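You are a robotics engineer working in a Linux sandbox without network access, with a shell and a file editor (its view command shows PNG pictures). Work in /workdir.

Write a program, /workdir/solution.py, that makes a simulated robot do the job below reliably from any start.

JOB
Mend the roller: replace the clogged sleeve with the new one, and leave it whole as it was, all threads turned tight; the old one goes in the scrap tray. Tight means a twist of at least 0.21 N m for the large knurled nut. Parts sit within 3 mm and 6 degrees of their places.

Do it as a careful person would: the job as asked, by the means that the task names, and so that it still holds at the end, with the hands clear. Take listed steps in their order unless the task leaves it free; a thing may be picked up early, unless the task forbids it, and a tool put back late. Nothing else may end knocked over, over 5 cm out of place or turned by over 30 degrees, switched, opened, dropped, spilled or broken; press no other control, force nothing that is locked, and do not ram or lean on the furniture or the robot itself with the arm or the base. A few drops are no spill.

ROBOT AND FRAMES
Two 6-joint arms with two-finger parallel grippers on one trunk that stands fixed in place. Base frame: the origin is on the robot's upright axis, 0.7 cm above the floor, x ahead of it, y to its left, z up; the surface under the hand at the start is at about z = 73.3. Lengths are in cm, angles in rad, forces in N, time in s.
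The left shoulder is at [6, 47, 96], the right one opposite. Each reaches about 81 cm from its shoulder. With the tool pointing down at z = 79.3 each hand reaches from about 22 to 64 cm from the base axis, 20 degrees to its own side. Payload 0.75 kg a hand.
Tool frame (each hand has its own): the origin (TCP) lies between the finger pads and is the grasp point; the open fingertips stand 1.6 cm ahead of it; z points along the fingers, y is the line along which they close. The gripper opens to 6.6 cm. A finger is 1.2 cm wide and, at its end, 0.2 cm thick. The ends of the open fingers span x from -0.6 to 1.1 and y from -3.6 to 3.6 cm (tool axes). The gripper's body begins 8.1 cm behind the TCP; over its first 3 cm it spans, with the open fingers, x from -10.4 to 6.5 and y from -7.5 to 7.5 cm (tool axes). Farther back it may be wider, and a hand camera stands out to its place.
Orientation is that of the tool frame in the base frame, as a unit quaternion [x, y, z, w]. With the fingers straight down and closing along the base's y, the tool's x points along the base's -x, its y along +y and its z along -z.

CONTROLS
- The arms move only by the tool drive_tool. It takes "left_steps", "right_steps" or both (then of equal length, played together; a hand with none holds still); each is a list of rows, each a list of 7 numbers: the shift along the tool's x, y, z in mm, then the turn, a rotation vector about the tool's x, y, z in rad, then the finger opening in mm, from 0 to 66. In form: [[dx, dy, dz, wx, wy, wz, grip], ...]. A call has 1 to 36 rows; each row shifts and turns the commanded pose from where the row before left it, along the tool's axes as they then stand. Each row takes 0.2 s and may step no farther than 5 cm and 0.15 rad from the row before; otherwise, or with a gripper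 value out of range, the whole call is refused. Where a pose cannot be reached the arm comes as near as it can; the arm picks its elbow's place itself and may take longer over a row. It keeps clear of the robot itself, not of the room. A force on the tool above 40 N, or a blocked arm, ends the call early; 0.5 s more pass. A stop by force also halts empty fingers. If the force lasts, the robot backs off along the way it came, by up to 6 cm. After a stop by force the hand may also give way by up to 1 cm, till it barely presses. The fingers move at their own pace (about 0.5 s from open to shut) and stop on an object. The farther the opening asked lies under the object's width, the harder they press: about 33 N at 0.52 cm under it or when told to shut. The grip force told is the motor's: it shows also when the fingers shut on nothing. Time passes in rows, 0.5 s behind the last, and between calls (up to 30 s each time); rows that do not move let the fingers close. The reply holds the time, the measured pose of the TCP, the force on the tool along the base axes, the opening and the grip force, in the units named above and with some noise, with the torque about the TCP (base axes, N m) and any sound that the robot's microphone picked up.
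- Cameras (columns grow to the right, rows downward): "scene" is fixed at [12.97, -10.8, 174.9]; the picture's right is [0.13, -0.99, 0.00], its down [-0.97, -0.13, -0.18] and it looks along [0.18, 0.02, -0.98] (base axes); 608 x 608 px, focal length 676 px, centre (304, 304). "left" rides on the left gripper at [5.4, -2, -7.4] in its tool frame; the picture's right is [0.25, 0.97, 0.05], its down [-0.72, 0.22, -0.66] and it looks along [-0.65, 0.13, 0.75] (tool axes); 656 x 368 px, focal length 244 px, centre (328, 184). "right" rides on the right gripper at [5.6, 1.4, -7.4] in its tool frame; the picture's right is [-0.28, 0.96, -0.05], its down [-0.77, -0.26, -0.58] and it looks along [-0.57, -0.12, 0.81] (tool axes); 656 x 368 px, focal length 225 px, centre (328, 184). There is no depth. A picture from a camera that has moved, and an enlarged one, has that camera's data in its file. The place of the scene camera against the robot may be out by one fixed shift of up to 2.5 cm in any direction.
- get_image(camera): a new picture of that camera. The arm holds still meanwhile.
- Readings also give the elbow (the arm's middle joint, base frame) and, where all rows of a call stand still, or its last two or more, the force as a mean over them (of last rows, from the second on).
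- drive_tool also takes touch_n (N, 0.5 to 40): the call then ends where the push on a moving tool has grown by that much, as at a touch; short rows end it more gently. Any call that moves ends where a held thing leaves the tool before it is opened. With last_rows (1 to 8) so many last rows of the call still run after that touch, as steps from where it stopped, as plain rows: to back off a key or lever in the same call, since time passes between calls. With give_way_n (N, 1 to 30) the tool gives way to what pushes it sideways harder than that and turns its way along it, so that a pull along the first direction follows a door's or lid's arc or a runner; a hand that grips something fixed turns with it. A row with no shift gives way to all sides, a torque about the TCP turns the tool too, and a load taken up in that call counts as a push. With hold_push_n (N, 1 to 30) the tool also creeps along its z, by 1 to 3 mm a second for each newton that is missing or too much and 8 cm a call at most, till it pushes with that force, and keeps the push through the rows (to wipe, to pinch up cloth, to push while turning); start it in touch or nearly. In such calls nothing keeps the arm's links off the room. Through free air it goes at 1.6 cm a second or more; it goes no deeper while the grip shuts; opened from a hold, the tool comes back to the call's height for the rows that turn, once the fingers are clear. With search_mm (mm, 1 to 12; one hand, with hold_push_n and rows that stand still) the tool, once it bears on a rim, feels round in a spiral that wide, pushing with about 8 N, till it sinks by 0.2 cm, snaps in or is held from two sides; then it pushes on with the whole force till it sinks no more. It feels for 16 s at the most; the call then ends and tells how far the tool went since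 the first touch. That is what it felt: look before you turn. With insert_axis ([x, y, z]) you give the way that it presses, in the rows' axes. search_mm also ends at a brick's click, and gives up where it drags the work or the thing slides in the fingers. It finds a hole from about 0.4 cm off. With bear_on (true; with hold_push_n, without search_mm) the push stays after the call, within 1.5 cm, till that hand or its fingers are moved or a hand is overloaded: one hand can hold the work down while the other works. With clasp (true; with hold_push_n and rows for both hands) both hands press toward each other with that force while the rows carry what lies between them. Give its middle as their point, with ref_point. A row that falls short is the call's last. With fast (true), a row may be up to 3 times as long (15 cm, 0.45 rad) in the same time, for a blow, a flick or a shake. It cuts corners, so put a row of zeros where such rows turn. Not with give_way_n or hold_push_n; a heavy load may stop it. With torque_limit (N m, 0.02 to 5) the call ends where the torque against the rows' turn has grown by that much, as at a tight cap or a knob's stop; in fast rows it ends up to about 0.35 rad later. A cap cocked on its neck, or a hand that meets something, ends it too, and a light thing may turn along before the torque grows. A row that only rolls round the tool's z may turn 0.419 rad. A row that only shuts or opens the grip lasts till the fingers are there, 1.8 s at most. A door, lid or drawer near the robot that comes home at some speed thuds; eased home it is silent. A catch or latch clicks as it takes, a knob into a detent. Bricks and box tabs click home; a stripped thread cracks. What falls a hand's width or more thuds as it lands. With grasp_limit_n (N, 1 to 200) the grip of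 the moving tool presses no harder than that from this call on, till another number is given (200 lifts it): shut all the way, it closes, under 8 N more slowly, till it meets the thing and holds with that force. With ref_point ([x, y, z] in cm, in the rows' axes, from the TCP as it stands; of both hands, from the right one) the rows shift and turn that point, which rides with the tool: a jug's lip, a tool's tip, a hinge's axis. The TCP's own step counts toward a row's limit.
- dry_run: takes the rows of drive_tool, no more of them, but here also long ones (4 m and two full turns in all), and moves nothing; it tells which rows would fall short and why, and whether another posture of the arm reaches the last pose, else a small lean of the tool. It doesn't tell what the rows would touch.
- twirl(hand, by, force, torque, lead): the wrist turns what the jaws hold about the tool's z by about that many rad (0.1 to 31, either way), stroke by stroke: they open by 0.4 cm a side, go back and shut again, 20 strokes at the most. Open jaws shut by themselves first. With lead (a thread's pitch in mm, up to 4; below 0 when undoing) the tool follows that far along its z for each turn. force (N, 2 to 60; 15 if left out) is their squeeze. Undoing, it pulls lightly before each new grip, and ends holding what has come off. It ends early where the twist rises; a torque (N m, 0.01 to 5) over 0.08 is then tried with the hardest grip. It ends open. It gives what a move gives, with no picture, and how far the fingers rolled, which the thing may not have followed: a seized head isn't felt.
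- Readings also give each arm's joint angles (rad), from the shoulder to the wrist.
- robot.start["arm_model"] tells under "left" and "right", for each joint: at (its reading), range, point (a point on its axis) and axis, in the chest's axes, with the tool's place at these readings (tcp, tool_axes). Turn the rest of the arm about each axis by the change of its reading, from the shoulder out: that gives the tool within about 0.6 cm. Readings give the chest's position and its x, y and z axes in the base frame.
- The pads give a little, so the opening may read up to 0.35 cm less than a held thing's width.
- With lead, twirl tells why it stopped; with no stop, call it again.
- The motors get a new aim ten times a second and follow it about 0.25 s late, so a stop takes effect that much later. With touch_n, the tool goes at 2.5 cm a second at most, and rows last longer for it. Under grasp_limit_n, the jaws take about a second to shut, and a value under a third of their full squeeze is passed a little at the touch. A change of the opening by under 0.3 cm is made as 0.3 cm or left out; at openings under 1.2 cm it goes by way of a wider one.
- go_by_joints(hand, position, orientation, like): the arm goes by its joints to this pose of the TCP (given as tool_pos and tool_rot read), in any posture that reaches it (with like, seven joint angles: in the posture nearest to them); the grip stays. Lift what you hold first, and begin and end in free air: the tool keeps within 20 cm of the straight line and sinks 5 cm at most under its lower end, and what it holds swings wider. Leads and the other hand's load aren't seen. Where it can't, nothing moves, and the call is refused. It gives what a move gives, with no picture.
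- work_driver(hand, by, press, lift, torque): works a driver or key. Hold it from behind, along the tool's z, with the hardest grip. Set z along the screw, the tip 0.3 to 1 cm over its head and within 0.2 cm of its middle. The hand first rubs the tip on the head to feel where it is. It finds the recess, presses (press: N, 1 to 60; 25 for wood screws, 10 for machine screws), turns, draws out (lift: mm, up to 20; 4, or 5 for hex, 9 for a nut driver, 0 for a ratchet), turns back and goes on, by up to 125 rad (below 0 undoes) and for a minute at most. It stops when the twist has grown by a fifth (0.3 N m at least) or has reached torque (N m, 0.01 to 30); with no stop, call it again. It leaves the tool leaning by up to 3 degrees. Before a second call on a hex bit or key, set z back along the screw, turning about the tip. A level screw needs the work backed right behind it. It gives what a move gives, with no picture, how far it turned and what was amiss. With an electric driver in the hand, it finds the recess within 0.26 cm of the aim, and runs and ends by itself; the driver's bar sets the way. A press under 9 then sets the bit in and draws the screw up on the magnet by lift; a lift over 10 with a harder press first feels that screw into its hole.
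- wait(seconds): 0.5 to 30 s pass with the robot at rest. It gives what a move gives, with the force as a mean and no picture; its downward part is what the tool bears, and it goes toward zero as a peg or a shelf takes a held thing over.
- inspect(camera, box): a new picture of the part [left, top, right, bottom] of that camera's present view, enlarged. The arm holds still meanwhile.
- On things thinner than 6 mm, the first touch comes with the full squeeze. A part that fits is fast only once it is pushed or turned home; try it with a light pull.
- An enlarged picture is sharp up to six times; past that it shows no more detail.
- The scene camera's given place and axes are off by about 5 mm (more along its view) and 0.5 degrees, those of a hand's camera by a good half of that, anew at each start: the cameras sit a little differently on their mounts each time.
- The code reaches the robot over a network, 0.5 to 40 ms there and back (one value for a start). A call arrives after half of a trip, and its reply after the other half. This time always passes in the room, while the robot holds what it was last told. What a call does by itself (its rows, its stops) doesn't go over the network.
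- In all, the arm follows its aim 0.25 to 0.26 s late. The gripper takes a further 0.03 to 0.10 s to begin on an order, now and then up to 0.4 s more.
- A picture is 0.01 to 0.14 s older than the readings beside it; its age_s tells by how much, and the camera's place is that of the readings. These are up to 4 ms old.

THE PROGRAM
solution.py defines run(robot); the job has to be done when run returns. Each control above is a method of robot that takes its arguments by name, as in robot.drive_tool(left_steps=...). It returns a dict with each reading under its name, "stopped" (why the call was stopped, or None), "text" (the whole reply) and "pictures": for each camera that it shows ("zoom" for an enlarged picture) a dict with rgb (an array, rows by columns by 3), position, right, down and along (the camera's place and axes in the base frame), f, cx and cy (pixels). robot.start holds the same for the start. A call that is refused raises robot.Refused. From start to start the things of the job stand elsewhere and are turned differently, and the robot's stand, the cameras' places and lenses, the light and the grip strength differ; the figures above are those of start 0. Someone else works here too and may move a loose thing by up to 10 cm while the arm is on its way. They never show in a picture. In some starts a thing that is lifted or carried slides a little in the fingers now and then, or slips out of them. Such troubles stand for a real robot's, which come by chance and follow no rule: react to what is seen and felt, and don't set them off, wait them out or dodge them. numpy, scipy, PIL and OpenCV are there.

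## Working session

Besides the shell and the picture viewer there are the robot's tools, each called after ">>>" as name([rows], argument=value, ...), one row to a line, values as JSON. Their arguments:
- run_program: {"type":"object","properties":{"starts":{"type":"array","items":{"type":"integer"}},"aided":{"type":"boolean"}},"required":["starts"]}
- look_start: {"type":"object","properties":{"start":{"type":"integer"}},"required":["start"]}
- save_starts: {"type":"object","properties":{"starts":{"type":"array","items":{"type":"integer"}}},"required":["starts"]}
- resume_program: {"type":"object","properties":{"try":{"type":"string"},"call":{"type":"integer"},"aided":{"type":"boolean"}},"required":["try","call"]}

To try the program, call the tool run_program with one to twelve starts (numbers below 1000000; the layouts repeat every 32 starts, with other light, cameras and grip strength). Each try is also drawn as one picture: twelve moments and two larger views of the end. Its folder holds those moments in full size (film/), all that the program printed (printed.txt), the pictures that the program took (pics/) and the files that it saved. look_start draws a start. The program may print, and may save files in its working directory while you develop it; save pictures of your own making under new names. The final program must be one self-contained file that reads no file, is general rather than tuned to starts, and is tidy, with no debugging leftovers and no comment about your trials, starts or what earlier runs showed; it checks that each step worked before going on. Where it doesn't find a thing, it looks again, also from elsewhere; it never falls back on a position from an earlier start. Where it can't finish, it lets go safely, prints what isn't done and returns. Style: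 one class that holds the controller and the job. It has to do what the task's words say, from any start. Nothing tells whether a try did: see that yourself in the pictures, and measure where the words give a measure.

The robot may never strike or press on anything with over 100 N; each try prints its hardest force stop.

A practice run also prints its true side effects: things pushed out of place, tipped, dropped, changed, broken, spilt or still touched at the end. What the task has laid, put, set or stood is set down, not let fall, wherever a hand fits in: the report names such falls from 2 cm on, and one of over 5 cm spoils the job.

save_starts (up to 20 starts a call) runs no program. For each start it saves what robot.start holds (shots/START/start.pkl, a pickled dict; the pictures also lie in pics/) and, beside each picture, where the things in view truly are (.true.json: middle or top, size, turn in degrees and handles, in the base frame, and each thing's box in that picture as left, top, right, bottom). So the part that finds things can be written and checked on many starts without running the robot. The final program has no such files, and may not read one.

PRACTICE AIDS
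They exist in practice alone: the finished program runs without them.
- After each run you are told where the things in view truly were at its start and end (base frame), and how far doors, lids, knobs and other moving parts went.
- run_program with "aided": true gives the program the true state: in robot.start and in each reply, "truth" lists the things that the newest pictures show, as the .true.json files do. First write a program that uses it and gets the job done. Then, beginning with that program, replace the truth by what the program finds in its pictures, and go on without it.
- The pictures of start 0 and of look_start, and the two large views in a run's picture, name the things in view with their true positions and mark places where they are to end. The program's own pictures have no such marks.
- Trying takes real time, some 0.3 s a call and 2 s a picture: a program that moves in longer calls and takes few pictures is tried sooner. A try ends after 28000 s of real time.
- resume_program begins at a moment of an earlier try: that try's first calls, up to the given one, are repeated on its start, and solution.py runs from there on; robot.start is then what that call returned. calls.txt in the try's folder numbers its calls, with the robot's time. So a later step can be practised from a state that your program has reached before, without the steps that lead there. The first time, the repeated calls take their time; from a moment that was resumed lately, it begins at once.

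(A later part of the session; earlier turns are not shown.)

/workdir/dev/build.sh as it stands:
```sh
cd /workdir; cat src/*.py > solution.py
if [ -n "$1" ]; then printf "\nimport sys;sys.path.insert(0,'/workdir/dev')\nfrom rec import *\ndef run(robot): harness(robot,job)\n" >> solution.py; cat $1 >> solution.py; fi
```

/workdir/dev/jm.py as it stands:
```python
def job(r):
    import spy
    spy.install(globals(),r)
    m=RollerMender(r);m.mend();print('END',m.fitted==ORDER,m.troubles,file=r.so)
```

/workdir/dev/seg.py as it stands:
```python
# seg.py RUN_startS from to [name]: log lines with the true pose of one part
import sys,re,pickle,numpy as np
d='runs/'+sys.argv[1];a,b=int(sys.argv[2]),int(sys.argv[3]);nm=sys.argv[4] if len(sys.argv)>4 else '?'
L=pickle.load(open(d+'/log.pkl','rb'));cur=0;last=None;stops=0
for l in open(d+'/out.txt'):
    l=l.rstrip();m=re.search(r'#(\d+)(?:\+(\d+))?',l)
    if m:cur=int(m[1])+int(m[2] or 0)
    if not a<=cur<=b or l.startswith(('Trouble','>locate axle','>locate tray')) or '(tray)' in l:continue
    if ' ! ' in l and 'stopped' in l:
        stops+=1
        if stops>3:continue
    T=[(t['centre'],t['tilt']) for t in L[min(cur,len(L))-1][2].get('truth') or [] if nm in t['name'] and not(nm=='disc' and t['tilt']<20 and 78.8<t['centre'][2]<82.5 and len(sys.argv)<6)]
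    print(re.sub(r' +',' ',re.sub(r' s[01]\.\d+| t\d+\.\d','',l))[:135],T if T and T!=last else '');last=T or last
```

>>> run_program(starts=[134,135,136,137,138,139,140,141,142,143], aided=false)

```text
start 134: the program ran to its end; ended at 1186 s after 1009 calls; force stops 0; side effects: none; picture: runs/042_start134/film.png
truly, at the start (base frame, cm): blue end disc middle [36.4, 3.9, 80.0], turned -93.0 degrees; new sleeve middle [41.8, -12.4, 79.9], turned 100.0 degrees; blue end disc middle [36.4, 3.9, 90.0], turned -93.0 degrees; steel bush middle [36.4, 3.9, 91.7], turned -93.0 degrees; large knurled nut middle [36.4, 3.9, 93.3], turned -93.0 degrees; black tip cap middle [36.4, 3.9, 95.7], turned -93.0 degrees; clogged sleeve middle [36.4, 3.9, 85.0], turned -93.0 degrees; scrap top [27.2, -16.8, 75.2], turned 78.0 degrees; paint roller frame middle [36.8, 11.8, 85.2], turned -93.0 degrees; scrap tray middle [27.2, -16.8, 76.0], turned 78.0 degrees; roller job board middle [33.8, 1.5, 74.3], turned -93.0 degrees
truly, at the end (base frame, cm): blue end disc middle [35.4, 4.1, 80.0], turned -97.0 degrees; new sleeve middle [35.5, 4.1, 85.0], turned 112.0 degrees; blue end disc middle [35.5, 4.1, 89.9], turned 167.0 degrees; steel bush middle [35.4, 4.1, 91.7], turned -97.0 degrees; large knurled nut middle [35.4, 4.1, 93.3], turned 20.0 degrees; black tip cap middle [35.4, 4.1, 95.7], turned -129.0 degrees; clogged sleeve middle [27.4, -16.8, 80.3], turned -111.0 degrees; scrap top [27.2, -16.7, 75.2], turned 78.0 degrees
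The roller is mended, and the old sleeve is in the scrap tray.

start 135: the program ran to its end; ended at 1229 s after 1033 calls; force stops 0; side effects: none; picture: runs/042_start135/film.png
truly, at the start (base frame, cm): blue end disc middle [41.8, -2.3, 79.3], turned -95.0 degrees; new sleeve middle [49.9, -32.0, 79.2], turned 159.0 degrees; blue end disc middle [41.8, -2.3, 89.1], turned -95.0 degrees; steel bush middle [41.8, -2.3, 90.8], turned -95.0 degrees; large knurled nut middle [41.8, -2.3, 92.4], turned -95.0 degrees; black tip cap middle [41.8, -2.3, 94.8], turned -95.0 degrees; clogged sleeve middle [41.8, -2.3, 84.2], turned -95.0 degrees; scrap top [28.0, -28.6, 74.6], turned -80.0 degrees; scrap tray middle [28.0, -28.6, 75.4], turned -80.0 degrees; paint roller frame middle [42.5, 5.4, 84.5], turned -95.0 degrees; roller job board middle [37.7, -7.1, 73.8], turned -89.0 degrees
truly, at the end (base frame, cm): blue end disc middle [41.8, -2.4, 79.3], turned -95.0 degrees; new sleeve middle [41.8, -2.4, 84.2], turned -179.0 degrees; blue end disc middle [41.8, -2.4, 89.1], turned -95.0 degrees; steel bush middle [41.8, -2.4, 90.8], turned -104.0 degrees; large knurled nut middle [41.7, -2.4, 92.4], turned -124.0 degrees; black tip cap middle [41.7, -2.4, 94.8], turned -96.0 degrees; clogged sleeve middle [28.3, -28.4, 79.6], turned -124.0 degrees; scrap top [28.0, -28.6, 74.6], turned -80.0 degrees
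Trouble: the new sleeve is not where it was.
The roller is mended, and the old sleeve is in the scrap tray.

start 136: the program ran to its end; ended at 1128 s after 959 calls; force stops 0; side effects: none; picture: runs/042_start136/film.png
truly, at the start (base frame, cm): blue end disc middle [37.2, 1.4, 80.8], turned -88.0 degrees; new sleeve middle [43.4, -23.2, 80.7], turned -2.0 degrees; blue end disc middle [37.2, 1.4, 90.6], turned -88.0 degrees; steel bush middle [37.2, 1.4, 92.4], turned -88.0 degrees; large knurled nut middle [37.2, 1.4, 94.2], turned -105.0 degrees; black tip cap middle [37.2, 1.4, 96.3], turned -88.0 degrees; clogged sleeve middle [37.2, 1.4, 85.7], turned -88.0 degrees; scrap top [30.0, -14.7, 76.0], turned 165.0 degrees; paint roller frame middle [36.9, 9.2, 86.0], turned -88.0 degrees; scrap tray middle [30.0, -14.7, 76.8], turned 165.0 degrees; roller job board middle [32.1, -2.0, 75.2], turned -93.0 degrees
truly, at the end (base frame, cm): blue end disc middle [36.7, 1.4, 80.8], turned -90.0 degrees; new sleeve middle [36.7, 1.4, 85.7], turned 26.0 degrees; blue end disc middle [36.7, 1.4, 90.6], turned 15.0 degrees; steel bush middle [36.7, 1.4, 92.3], turned -78.0 degrees; large knurled nut middle [36.7, 1.4, 94.0], turned -5.0 degrees; black tip cap middle [36.7, 1.4, 96.3], turned -80.0 degrees; clogged sleeve middle [29.9, -14.7, 81.0], turned -95.0 degrees; scrap top [30.0, -14.7, 76.0], turned 165.0 degrees
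The roller is mended, and the old sleeve is in the scrap tray.

start 137: the program ran to its end; ended at 1187 s after 947 calls; force stops 0; side effects: none; picture: runs/042_start137/film.png
truly, at the start (base frame, cm): blue end disc middle [41.1, -9.1, 80.0], turned -86.0 degrees; new sleeve middle [50.3, -20.5, 80.0], turned -135.0 degrees; blue end disc middle [41.1, -9.1, 89.4], turned -86.0 degrees; steel bush middle [41.1, -9.1, 91.0], turned -86.0 degrees; large knurled nut middle [41.1, -9.1, 92.8], turned -33.0 degrees; black tip cap middle [41.1, -9.1, 94.8], turned -86.0 degrees; clogged sleeve middle [41.1, -9.1, 84.7], turned -86.0 degrees; scrap top [27.7, -29.2, 75.6], turned 92.0 degrees; paint roller frame middle [40.6, -1.7, 85.0], turned -86.0 degrees; roller job board middle [35.7, -9.2, 74.8], turned -91.0 degrees; scrap tray middle [27.7, -29.2, 76.4], turned 92.0 degrees
truly, at the end (base frame, cm): blue end disc middle [41.0, -9.0, 80.1], turned -86.0 degrees; new sleeve middle [41.1, -8.9, 84.7], turned -114.0 degrees; blue end disc middle [41.1, -9.0, 89.4], turned -90.0 degrees; steel bush middle [41.1, -9.0, 91.0], turned -86.0 degrees; large knurled nut middle [41.0, -9.0, 92.6], turned -12.0 degrees; black tip cap middle [41.0, -9.0, 94.8], turned -85.0 degrees; clogged sleeve middle [27.8, -29.0, 80.4], turned -101.0 degrees; scrap top [27.7, -29.1, 75.6], turned 92.0 degrees; scrap tray middle [27.7, -29.1, 76.4], turned 92.0 degrees
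The roller is mended, and the old sleeve is in the scrap tray.

start 138: the program ran to its end; ended at 1228 s after 1054 calls; force stops 0; side effects: none; picture: runs/042_start138/film.png
truly, at the start (base frame, cm): blue end disc middle [46.7, 10.9, 80.7], turned -77.0 degrees; new sleeve middle [54.3, -9.5, 80.6], turned -96.0 degrees; blue end disc middle [46.7, 10.9, 91.1], turned -77.0 degrees; steel bush middle [46.7, 10.9, 93.0], turned -77.0 degrees; large knurled nut middle [46.7, 10.9, 94.7], turned -77.0 degrees; black tip cap middle [46.7, 10.9, 97.2], turned -77.0 degrees; clogged sleeve middle [46.7, 10.9, 85.9], turned -77.0 degrees; scrap top [33.6, -12.5, 75.7], turned 91.0 degrees; paint roller frame middle [44.9, 19.0, 86.2], turned -77.0 degrees; scrap tray middle [33.6, -12.5, 76.5], turned 91.0 degrees; roller job board middle [41.0, 6.3, 74.8], turned -88.0 degrees
truly, at the end (base frame, cm): blue end disc middle [46.5, 10.8, 80.7], turned -74.0 degrees; new sleeve middle [46.5, 10.7, 85.9], turned 47.0 degrees; blue end disc middle [46.5, 10.8, 91.1], turned -79.0 degrees; steel bush middle [46.5, 10.8, 92.9], turned -62.0 degrees; large knurled nut middle [46.5, 10.8, 94.6], turned 26.0 degrees; black tip cap middle [46.5, 10.8, 97.2], turned -74.0 degrees; clogged sleeve middle [33.7, -12.5, 81.0], turned -100.0 degrees; scrap top [33.6, -12.5, 75.7], turned 91.0 degrees
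Trouble: the right hand is held up.
The roller is mended, and the old sleeve is in the scrap tray.

start 139: the program ran to its end; ended at 1663 s after 1434 calls; force stops 0; side effects: none; picture: runs/042_start139/film.png
truly, at the start (base frame, cm): new sleeve middle [45.0, -20.4, 79.9], turned 101.0 degrees; blue end disc middle [35.7, 1.0, 90.2], turned -86.0 degrees; steel bush middle [35.7, 1.0, 92.0], turned -86.0 degrees; large knurled nut middle [35.7, 1.0, 93.8], turned -119.0 degrees; black tip cap middle [35.7, 1.0, 96.2], turned -86.0 degrees; clogged sleeve middle [35.7, 1.0, 85.1], turned -86.0 degrees; scrap top [32.3, -13.9, 75.0], turned 148.0 degrees; paint roller frame middle [35.2, 9.1, 85.4], turned -86.0 degrees; scrap tray middle [32.3, -13.9, 75.9], turned 148.0 degrees; roller job board middle [32.4, -2.7, 74.2], turned -86.0 degrees
truly, at the end (base frame, cm): blue end disc middle [36.0, 0.9, 80.0], turned -85.0 degrees; new sleeve middle [36.0, 0.9, 85.1], turned 130.0 degrees; blue end disc middle [36.0, 0.8, 90.2], turned -77.0 degrees; steel bush middle [36.0, 0.8, 92.0], turned -84.0 degrees; large knurled nut middle [36.0, 0.9, 93.7], turned -82.0 degrees; black tip cap middle [36.0, 0.9, 96.2], turned -79.0 degrees; clogged sleeve middle [32.4, -14.1, 80.3], turned -86.0 degrees; scrap top [32.3, -13.9, 75.0], turned 148.0 degrees
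Trouble: the nut is not where it was.
Trouble: no hand can get at the nut.
Trouble: no hand can get at the nut.
The roller is mended, and the old sleeve is in the scrap tray.

start 140: the program ran to its end; ended at 1153 s after 916 calls; force stops 0; side effects: none; picture: runs/042_start140/film.png
truly, at the start (base frame, cm): new sleeve middle [48.4, -32.2, 79.0], turned -174.0 degrees; blue end disc middle [45.0, -7.7, 88.5], turned -84.0 degrees; steel bush middle [45.0, -7.7, 90.1], turned -84.0 degrees; large knurled nut middle [45.0, -7.7, 91.7], turned -84.0 degrees; black tip cap middle [45.0, -7.7, 93.9], turned -84.0 degrees; clogged sleeve middle [45.0, -7.7, 83.8], turned -84.0 degrees; scrap top [30.6, -27.0, 74.6], turned 84.0 degrees; paint roller frame middle [44.3, -0.3, 84.0], turned -84.0 degrees; roller job board middle [40.9, -8.3, 73.8], turned -96.0 degrees; scrap tray middle [30.6, -27.0, 75.4], turned 84.0 degrees
truly, at the end (base frame, cm): blue end disc middle [45.0, -7.8, 79.1], turned -83.0 degrees; new sleeve middle [45.0, -7.8, 83.8], turned -135.0 degrees; blue end disc middle [45.0, -7.8, 88.5], turned -90.0 degrees; steel bush middle [45.0, -7.8, 90.1], turned -133.0 degrees; large knurled nut middle [45.1, -7.8, 91.7], turned 156.0 degrees; black tip cap middle [45.1, -7.8, 93.9], turned -83.0 degrees; clogged sleeve middle [30.6, -27.1, 79.4], turned -83.0 degrees; scrap top [30.6, -27.0, 74.6], turned 84.0 degrees
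The roller is mended, and the old sleeve is in the scrap tray.

start 141: the program ran to its end; ended at 1153 s after 981 calls; force stops 0; side effects: none; picture: runs/042_start141/film.png
truly, at the start (base frame, cm): new sleeve middle [43.1, -10.8, 79.7], turned -37.0 degrees; blue end disc middle [43.7, 5.6, 90.4], turned -79.0 degrees; steel bush middle [43.7, 5.6, 92.2], turned -79.0 degrees; large knurled nut middle [43.7, 5.6, 94.1], turned -166.0 degrees; black tip cap middle [43.7, 5.6, 96.5], turned -79.0 degrees; clogged sleeve middle [43.7, 5.6, 85.1], turned -79.0 degrees; scrap top [27.9, -14.9, 74.7], turned 83.0 degrees; paint roller frame middle [42.1, 13.8, 85.4], turned -79.0 degrees; scrap tray middle [27.9, -14.9, 75.5], turned 83.0 degrees; roller job board middle [36.0, 4.6, 73.9], turned -94.0 degrees
truly, at the end (base frame, cm): blue end disc middle [43.7, 5.5, 79.8], turned -80.0 degrees; new sleeve middle [43.7, 5.5, 85.1], turned -31.0 degrees; blue end disc middle [43.7, 5.5, 90.4], turned -80.0 degrees; steel bush middle [43.6, 5.5, 92.2], turned -88.0 degrees; large knurled nut middle [43.6, 5.5, 93.9], turned 124.0 degrees; black tip cap middle [43.6, 5.5, 96.5], turned -78.0 degrees; clogged sleeve middle [27.7, -14.9, 80.1], turned -94.0 degrees; scrap top [27.9, -14.9, 74.7], turned 83.0 degrees
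The roller is mended, and the old sleeve is in the scrap tray.

start 142: the program ran to its end; ended at 1224 s after 969 calls; force stops 0; side effects: none; picture: runs/042_start142/film.png
truly, at the start (base frame, cm): new sleeve middle [48.6, -8.5, 79.8], turned -104.0 degrees; blue end disc middle [45.0, 7.2, 90.3], turned -76.0 degrees; steel bush middle [45.0, 7.2, 92.2], turned -76.0 degrees; large knurled nut middle [45.0, 7.2, 93.9], turned -76.0 degrees; black tip cap middle [45.0, 7.2, 96.4], turned -76.0 degrees; clogged sleeve middle [45.0, 7.2, 85.1], turned -76.0 degrees; scrap top [28.0, -10.8, 74.9], turned 89.0 degrees; paint roller frame middle [43.0, 15.2, 85.4], turned -76.0 degrees; scrap tray middle [28.0, -10.8, 75.6], turned 89.0 degrees; roller job board middle [36.5, 7.0, 74.1], turned -95.0 degrees
truly, at the end (base frame, cm): new sleeve middle [44.8, 7.2, 85.1], turned -127.0 degrees; blue end disc middle [44.8, 7.2, 90.3], turned -81.0 degrees; steel bush middle [44.8, 7.2, 92.1], turned -69.0 degrees; large knurled nut middle [44.7, 7.2, 93.8], turned -52.0 degrees; black tip cap middle [44.7, 7.2, 96.4], turned -74.0 degrees; clogged sleeve middle [27.9, -11.0, 80.2], turned -105.0 degrees; scrap top [27.9, -10.8, 74.9], turned 89.0 degrees
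The roller is mended, and the old sleeve is in the scrap tray.

start 143: the program ran to its end; ended at 1219 s after 1034 calls; force stops 1, the hardest at 40 N; side effects: none; picture: runs/042_start143/film.png
truly, at the start (base frame, cm): blue end disc middle [39.1, -0.3, 80.9], turned -81.0 degrees; new sleeve middle [45.1, -21.4, 80.8], turned -49.0 degrees; blue end disc middle [39.1, -0.3, 91.1], turned -81.0 degrees; steel bush middle [39.1, -0.3, 92.9], turned -81.0 degrees; large knurled nut middle [39.1, -0.3, 94.7], turned 174.0 degrees; black tip cap middle [39.1, -0.3, 97.0], turned -81.0 degrees; clogged sleeve middle [39.1, -0.3, 86.0], turned -81.0 degrees; scrap top [30.1, -16.7, 76.0], turned 99.0 degrees; scrap tray middle [30.1, -16.7, 76.7], turned 99.0 degrees; paint roller frame middle [37.8, 7.7, 86.3], turned -81.0 degrees; roller job board middle [36.4, 0.5, 75.1], turned -86.0 degrees
truly, at the end (base frame, cm): blue end disc middle [40.0, -0.6, 80.9], turned -69.0 degrees; new sleeve middle [40.0, -0.6, 86.0], turned -19.0 degrees; blue end disc middle [40.0, -0.6, 91.1], turned -82.0 degrees; steel bush middle [40.1, -0.6, 92.9], turned -83.0 degrees; large knurled nut middle [40.0, -0.6, 94.6], turned 28.0 degrees; black tip cap middle [40.0, -0.6, 97.0], turned -91.0 degrees; clogged sleeve middle [30.2, -16.7, 81.2], turned -84.0 degrees; scrap top [30.1, -16.7, 76.0], turned 99.0 degrees
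Trouble: the right arm was stopped.
The roller is mended, and the old sleeve is in the scrap tray.
```

```bash
cd /workdir && cp solution.py dev/final_042.py && ls runs/042_start139/film | tr '\n' ' ' && python3 - <<'E'
import cv2,glob,numpy as np
ims=[]
for s in range(134,144):
    im=cv2.imread(f'runs/042_start{s}/film.png')[600:1000,120:520]
    im=cv2.resize(im,(300,300),interpolation=cv2.INTER_AREA);cv2.putText(im,str(s),(5,20),0,.6,(255,255,255),2);ims.append(im)
cv2.imwrite('dev/end042.png',np.vstack([np.hstack(ims[:5]),np.hstack(ims[5:])]))
E
```

```text
00_0s.png 01_44s.png 02_110s.png 03_177s.png 04_282s.png 05_430s.png 06_587s.png 07_802s.png 08_987s.png 09_1214s.png 10_1418s.png 11_1663s.png 
```

View /workdir/dev/end042.png

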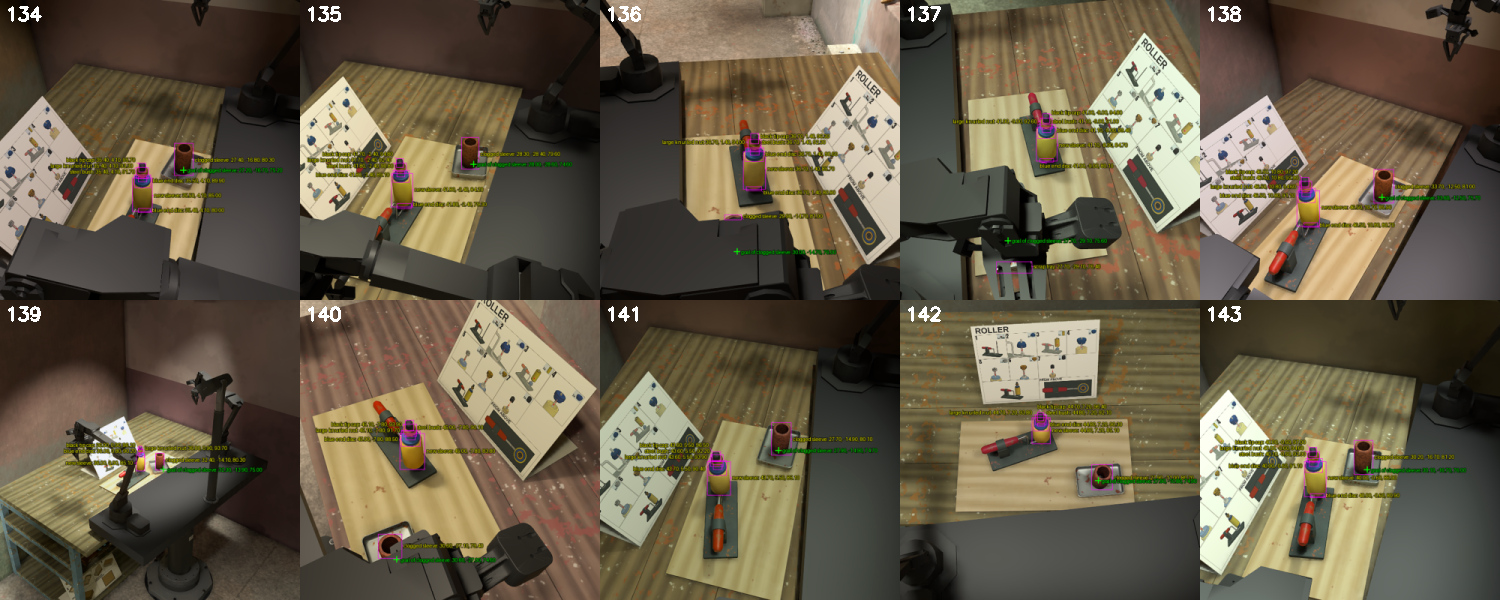

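View /workdir/runs/042_start139/film.png

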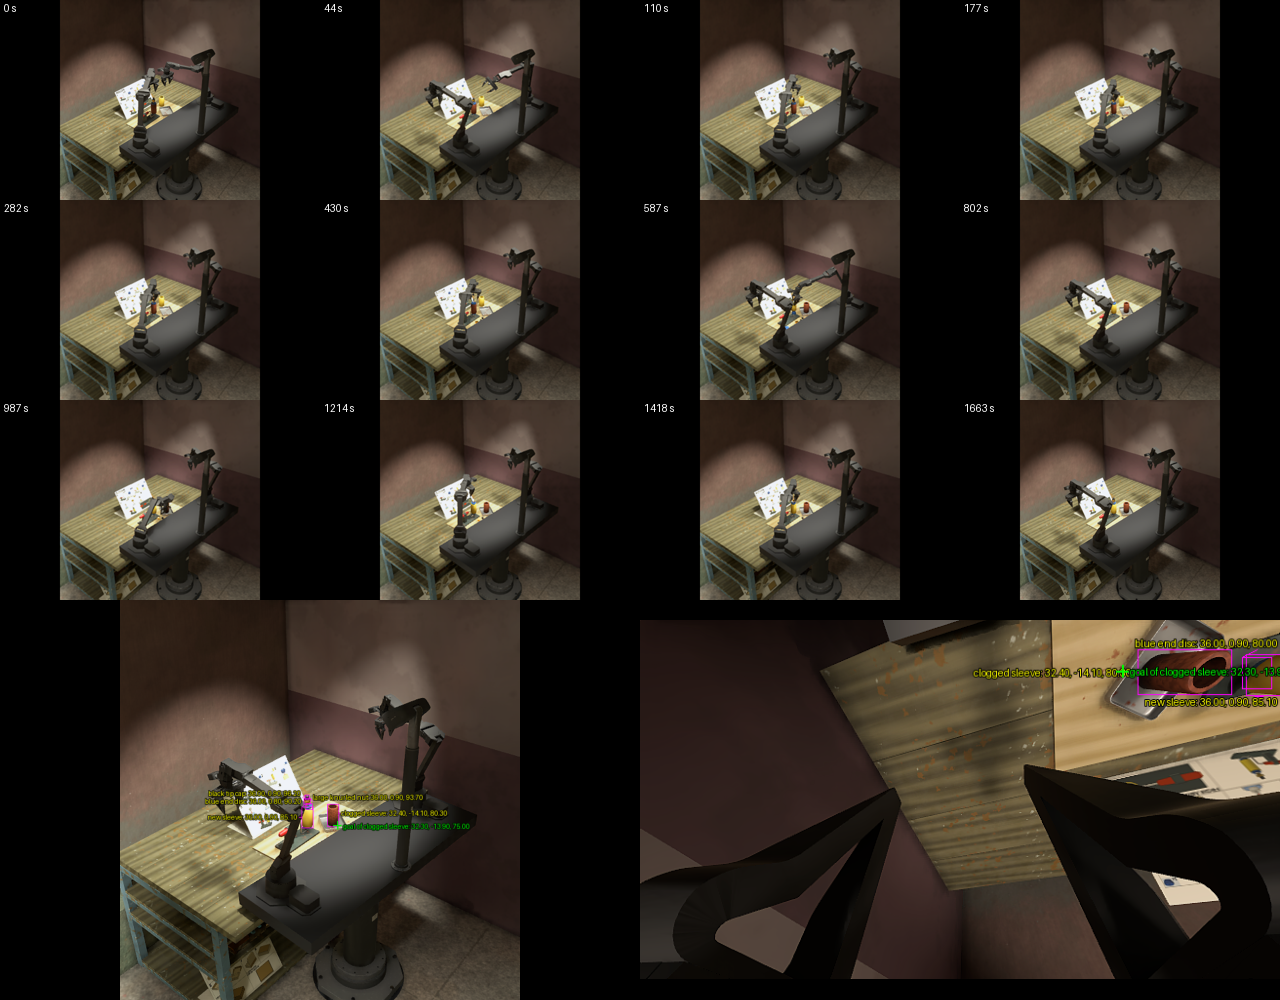

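```bash
cd /workdir && sh dev/build.sh dev/jm.py
```

```text
(no output)
```

>>> run_program(starts=[138,139,143], aided=true)

```text
start 138: the program ran to its end; ended at 1263 s after 1136 calls; force stops 0; side effects: none; picture: runs/043_start138/film.png
truly, at the start (base frame, cm): blue end disc middle [46.7, 10.9, 80.7], turned -77.0 degrees; new sleeve middle [54.3, -9.5, 80.6], turned -96.0 degrees; blue end disc middle [46.7, 10.9, 91.1], turned -77.0 degrees; steel bush middle [46.7, 10.9, 93.0], turned -77.0 degrees; large knurled nut middle [46.7, 10.9, 94.7], turned -77.0 degrees; black tip cap middle [46.7, 10.9, 97.2], turned -77.0 degrees; clogged sleeve middle [46.7, 10.9, 85.9], turned -77.0 degrees; scrap top [33.6, -12.5, 75.7], turned 91.0 degrees; paint roller frame middle [44.9, 19.0, 86.2], turned -77.0 degrees; scrap tray middle [33.6, -12.5, 76.5], turned 91.0 degrees; roller job board middle [41.0, 6.3, 74.8], turned -88.0 degrees
truly, at the end (base frame, cm): blue end disc middle [46.5, 10.9, 80.7], turned -76.0 degrees; new sleeve middle [46.6, 11.0, 85.9], turned -15.0 degrees; blue end disc middle [46.5, 10.9, 91.1], turned -78.0 degrees; steel bush middle [46.5, 10.9, 92.9], turned -70.0 degrees; large knurled nut middle [46.4, 10.9, 94.6], turned 22.0 degrees; black tip cap middle [46.4, 10.9, 97.2], turned -72.0 degrees; clogged sleeve middle [33.5, -12.6, 81.0], turned -105.0 degrees; scrap top [33.6, -12.4, 75.7], turned 91.0 degrees
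park: the nut does not come off #220
END True 1

start 139: the program ran to its end; ended at 1075 s after 881 calls; force stops 0; side effects: none; picture: runs/043_start139/film.png
truly, at the start (base frame, cm): blue end disc middle [37.1, 7.8, 79.8], turned -76.0 degrees; new sleeve middle [44.3, -10.4, 79.7], turned 101.0 degrees; blue end disc middle [37.1, 7.8, 89.6], turned -76.0 degrees; steel bush middle [37.1, 7.8, 91.3], turned -76.0 degrees; large knurled nut middle [37.1, 7.8, 93.0], turned -54.0 degrees; black tip cap middle [37.1, 7.8, 95.2], turned -76.0 degrees; clogged sleeve middle [37.1, 7.8, 84.7], turned -76.0 degrees; scrap top [31.5, -6.0, 75.1], turned 137.0 degrees; paint roller frame middle [35.2, 15.3, 84.9], turned -76.0 degrees; scrap tray middle [31.5, -6.0, 75.9], turned 137.0 degrees; roller job board middle [31.7, 7.3, 74.2], turned -86.0 degrees; roller leaflet middle [62.0, 12.3, 87.0], turned -87.0 degrees
truly, at the end (base frame, cm): blue end disc middle [36.9, 7.8, 79.8], turned -77.0 degrees; new sleeve middle [36.9, 7.7, 84.7], turned 93.0 degrees; blue end disc middle [36.9, 7.8, 89.5], turned -73.0 degrees; steel bush middle [36.9, 7.8, 91.2], turned -108.0 degrees; large knurled nut middle [36.8, 7.8, 92.8], turned 38.0 degrees; black tip cap middle [36.8, 7.8, 95.2], turned -75.0 degrees; clogged sleeve middle [31.3, -6.2, 80.1], turned -91.0 degrees; scrap top [31.5, -6.0, 75.1], turned 137.0 degrees
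END True 0

start 143: the program ran to its end; ended at 2005 s after 1795 calls; force stops 1, the hardest at 40 N; side effects: none; picture: runs/043_start143/film.png
truly, at the start (base frame, cm): blue end disc middle [39.1, -0.3, 80.9], turned -81.0 degrees; new sleeve middle [45.1, -21.4, 80.8], turned -49.0 degrees; blue end disc middle [39.1, -0.3, 91.1], turned -81.0 degrees; steel bush middle [39.1, -0.3, 92.9], turned -81.0 degrees; large knurled nut middle [39.1, -0.3, 94.7], turned 174.0 degrees; black tip cap middle [39.1, -0.3, 97.0], turned -81.0 degrees; clogged sleeve middle [39.1, -0.3, 86.0], turned -81.0 degrees; scrap top [30.1, -16.7, 76.0], turned 99.0 degrees; scrap tray middle [30.1, -16.7, 76.7], turned 99.0 degrees; paint roller frame middle [37.8, 7.7, 86.3], turned -81.0 degrees; roller job board middle [36.4, 0.5, 75.1], turned -86.0 degrees
truly, at the end (base frame, cm): blue end disc middle [40.0, -0.5, 80.9], turned -78.0 degrees; new sleeve middle [40.1, -0.5, 86.0], turned -19.0 degrees; blue end disc middle [40.0, -0.5, 91.1], turned -77.0 degrees; steel bush middle [40.0, -0.5, 92.9], turned 164.0 degrees; large knurled nut middle [27.1, 5.4, 77.2], turned -150.0 degrees; black tip cap middle [28.8, -2.5, 76.6], turned -85.0 degrees; clogged sleeve middle [29.6, -16.8, 81.2], turned -101.0 degrees; scrap top [30.1, -16.7, 76.0], turned 99.0 degrees
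park: the right arm was stopped #91
put_on: the nut is not where it was #766
park: no hand can get at the nut #934
park: no hand can get at the nut #1027
park: no hand can get at the nut #1123
park: no hand can get at the nut #1218
park: no hand can get at the nut #1315
park: no hand can get at the nut #1411
park: no hand can get at the nut #1506
park: no hand can get at the nut #1605
park: no hand can get at the nut #1699
park: no hand can get at the nut #1790
END False 12
```

```bash
cd /workdir && sh dev/build.sh; export OMP_NUM_THREADS=1 OPENBLAS_NUM_THREADS=1; python3 dev/seg.py 043_start143 757 940 nut | cut -c1-165; echo; python3 dev/seg.py 043_start143 76 110 cap | cut -c1-150; grep "choose_spot" runs/043_start143/out.txt | head -4; echo; python3 dev/seg.py 043_start138 192 222 nut | cut -c1-140
```

```text
 accept 0.29 (axle lower disc stand) 0.13 =True #761+0 d[ 0.2 0.5 -0.2] [([28.6, 5.3, 76.6], 0)]
>put_on nut #761 
 choose_grip nut (([29.44 5.26 75.78] 4.00) ([40.88 -0.79 93.52] 4.63)) =(0.13 right ([0.78 0. 1.99])) #761+0 
 choose_grip nut (([29.44 5.26 75.78] 4.00) ([40.88 -0.79 93.52] 4.63)) =(0.13 right ([0.78 0. 1.99])) #761+0 
 accept 0.01 (nut) 0.18 =False #767+0 d[ 8.2 -7.3 0.9] [([28.1, 13.1, 77.2], 90)]
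put_on RAISED the nut is not where it was 
>free_hand #767 
 accept 0.28 (axle lower disc new sleeve) 0.12 =True #785+0 d[ 0.1 0.4 -0.8] 
>locate nut #799 
 >is_on_axle nut #799 
 >recognise nut [29.44 5.26 75.62] #799 
 accept 0.01 (nut) 0.23 =False #813+0 d[ 8.2 -4.2 -3.4] 
 >search nut #813 
 >recognise nut [28.95 13.2 75.62] #872 
 accept 0.23 (nut) 0.23 =True #887+0 d[-4.5 68.2 14. ] 
>park nut #887 
 choose_grip nut (([28.99 12.07 77.18] 4.00) ([ 43.2 -12.15 75.62] 4.50)) =(313.04 left ([1.44 0. 1.56])) #887+0 
 choose_grip nut (([28.99 12.07 77.18] 4.00)) =(0.28 left ([-1.11 -0. 0.64])) #887+0 
 accept 0.38 (nut) 0.18 =True #893+0 d[ 0.9 0.2 -0.9] 
 settle left [28.63 13.2 79.52] 0.15 = #893+1 e[ 0.6 -1.1 0.7] F[-4. 6. 4.] w6.53 
 accept 0.35 (nut) 0.18 =True #896+0 d[-0.6 0.8 2.8] 
 settle left [28.8 13.27 78.58] = #896+1 e[-0.5 -0.5 -0.5] F[-2. 0. 4.] w4.75 
 press left [28.8 13.27 77.98] 5 =0.04 #897+2 e[ 0.7 -0.3 0.4] F[0. 3. 3.] w4.75 
 shut_fingers left nut = #899+2 w3.04 33N [([28.1, 13.1, 77.1], 90)]
 accept 0.46 (nut) 0.15 =True #904+0 d[-0.1 0.1 0.2] [([28.2, 13.1, 81.5], 90)]
 check_hold left = #902+2 d[-0.1 0.2 -0. ] tilt[-0. 0.3 -0.1] 
 choose_spot left =[ 43.2 -19.95 75.62] #904+0 
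 choose_spot left =[27.6 5.4 75.62] #904+0 
 settle left [27.56 5.43 80.81] 0.20 = #906+1 e[-0.5 -0.6 -0.7] F[-2. 6. 1.] w3.04 [([26.9, 5.3, 79.9], 90)]
 press left [27.56 5.43 74.51] 7.50 =3.45 #907+12 e[ 0.7 -0.5 34.5] F[ 1. -2. 15.] w3.04 [([27.0, 5.2, 77.2], 90)]
 >recognise nut [27.67 5.31 75.62] #923 [([27.3, 5.4, 77.2], 90)]
 accept 0.34 (nut) 0.23 =True #935+0 d[ 9.2 -9.1 13.3] 
 choose_grip nut (([28.59 4.4 77.09] 4.00) ([ 43.2 -12.15 75.62] 4.50)) =(998.16 left ([1.61 0. 1.32])) #935+0 
park RAISED no hand can get at the nut 
>free_hand #935 

 settle right [40.08 -0.49 98.66] = #75+1 e[ 0.3 -0.3 -0.4] F[2. 3. 4.] w3.50 [([39.1, -0.3, 97.0], 0)]
 press right [40.08 -0.49 98.06] 5 =0.05 #76+2 e[ 0.6 -0.1 0.5] F[12. 14. 4.] w3.50 
 shut_fingers right cap = #78+2 w1.78 33N 
 press right [40.08 -0.49 99.26] 5 =1.10 #80+3 e[ -1. -0.2 -11. ] F[ -9. -12. -11.] w1.78 [([39.0, -0.3, 97.0], 0)]
 ! 91 132.8 stopped in row 2 (right hand): the force on the tool passed its limit at 40 N (the readings are from after the stop); the c 
park RAISED the right arm was stopped 
>free_hand #92 [([40.0, -0.4, 97.0], 0)]
 choose_spot left =[29.55 -2.4  75.62] #171+0 
 choose_spot right =[29.55  5.4  75.62] #334+0 
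 choose_spot right =[ 39.3  -10.2   75.62] #385+0 
 choose_spot right =[27.6  13.2  75.62] #445+0 

 roll left 2.59 =0.12 #191+1 q-0.01 T-0.12 w4.83 [([46.7, 10.9, 95.2], 0)]
>park nut #193 
 choose_grip nut (([46.91 10.76 93.78] 4.73)) =(0.06 left ([0.5 0. 2.09])) #193+0 
 accept 0.36 (nut) 0.18 =True #197+0 d[ 0.2 -0.2 0.8] 
 settle left [47. 10.66 97.82] 0.15 = #197+4 e[ 0.4 -0.1 2.5] F[ 4. -2. -2.] w6.59 
 accept 0.37 (nut) 0.18 =True #203+0 d[-0.1 -0.2 -0.1] 
 settle left [47.12 10.51 96.57] = #203+4 e[-0.5 0.8 0.6] F[12. -9. -0.] w4.81 
 press left [47.12 10.51 95.97] 5 =-0.37 #207+4 e[-1.1 1.4 -3.7] F[ 8. -5. 3.] w4.81 
 shut_fingers left nut = #211+2 w3.04 33N 
 press left [47.12 10.51 97.17] 15 =1.50 #213+7 e[ -1. 1.1 -15. ] F[ -6. 5. -24.] w3.02 
park RAISED the nut does not come off 
>free_hand #221 
```

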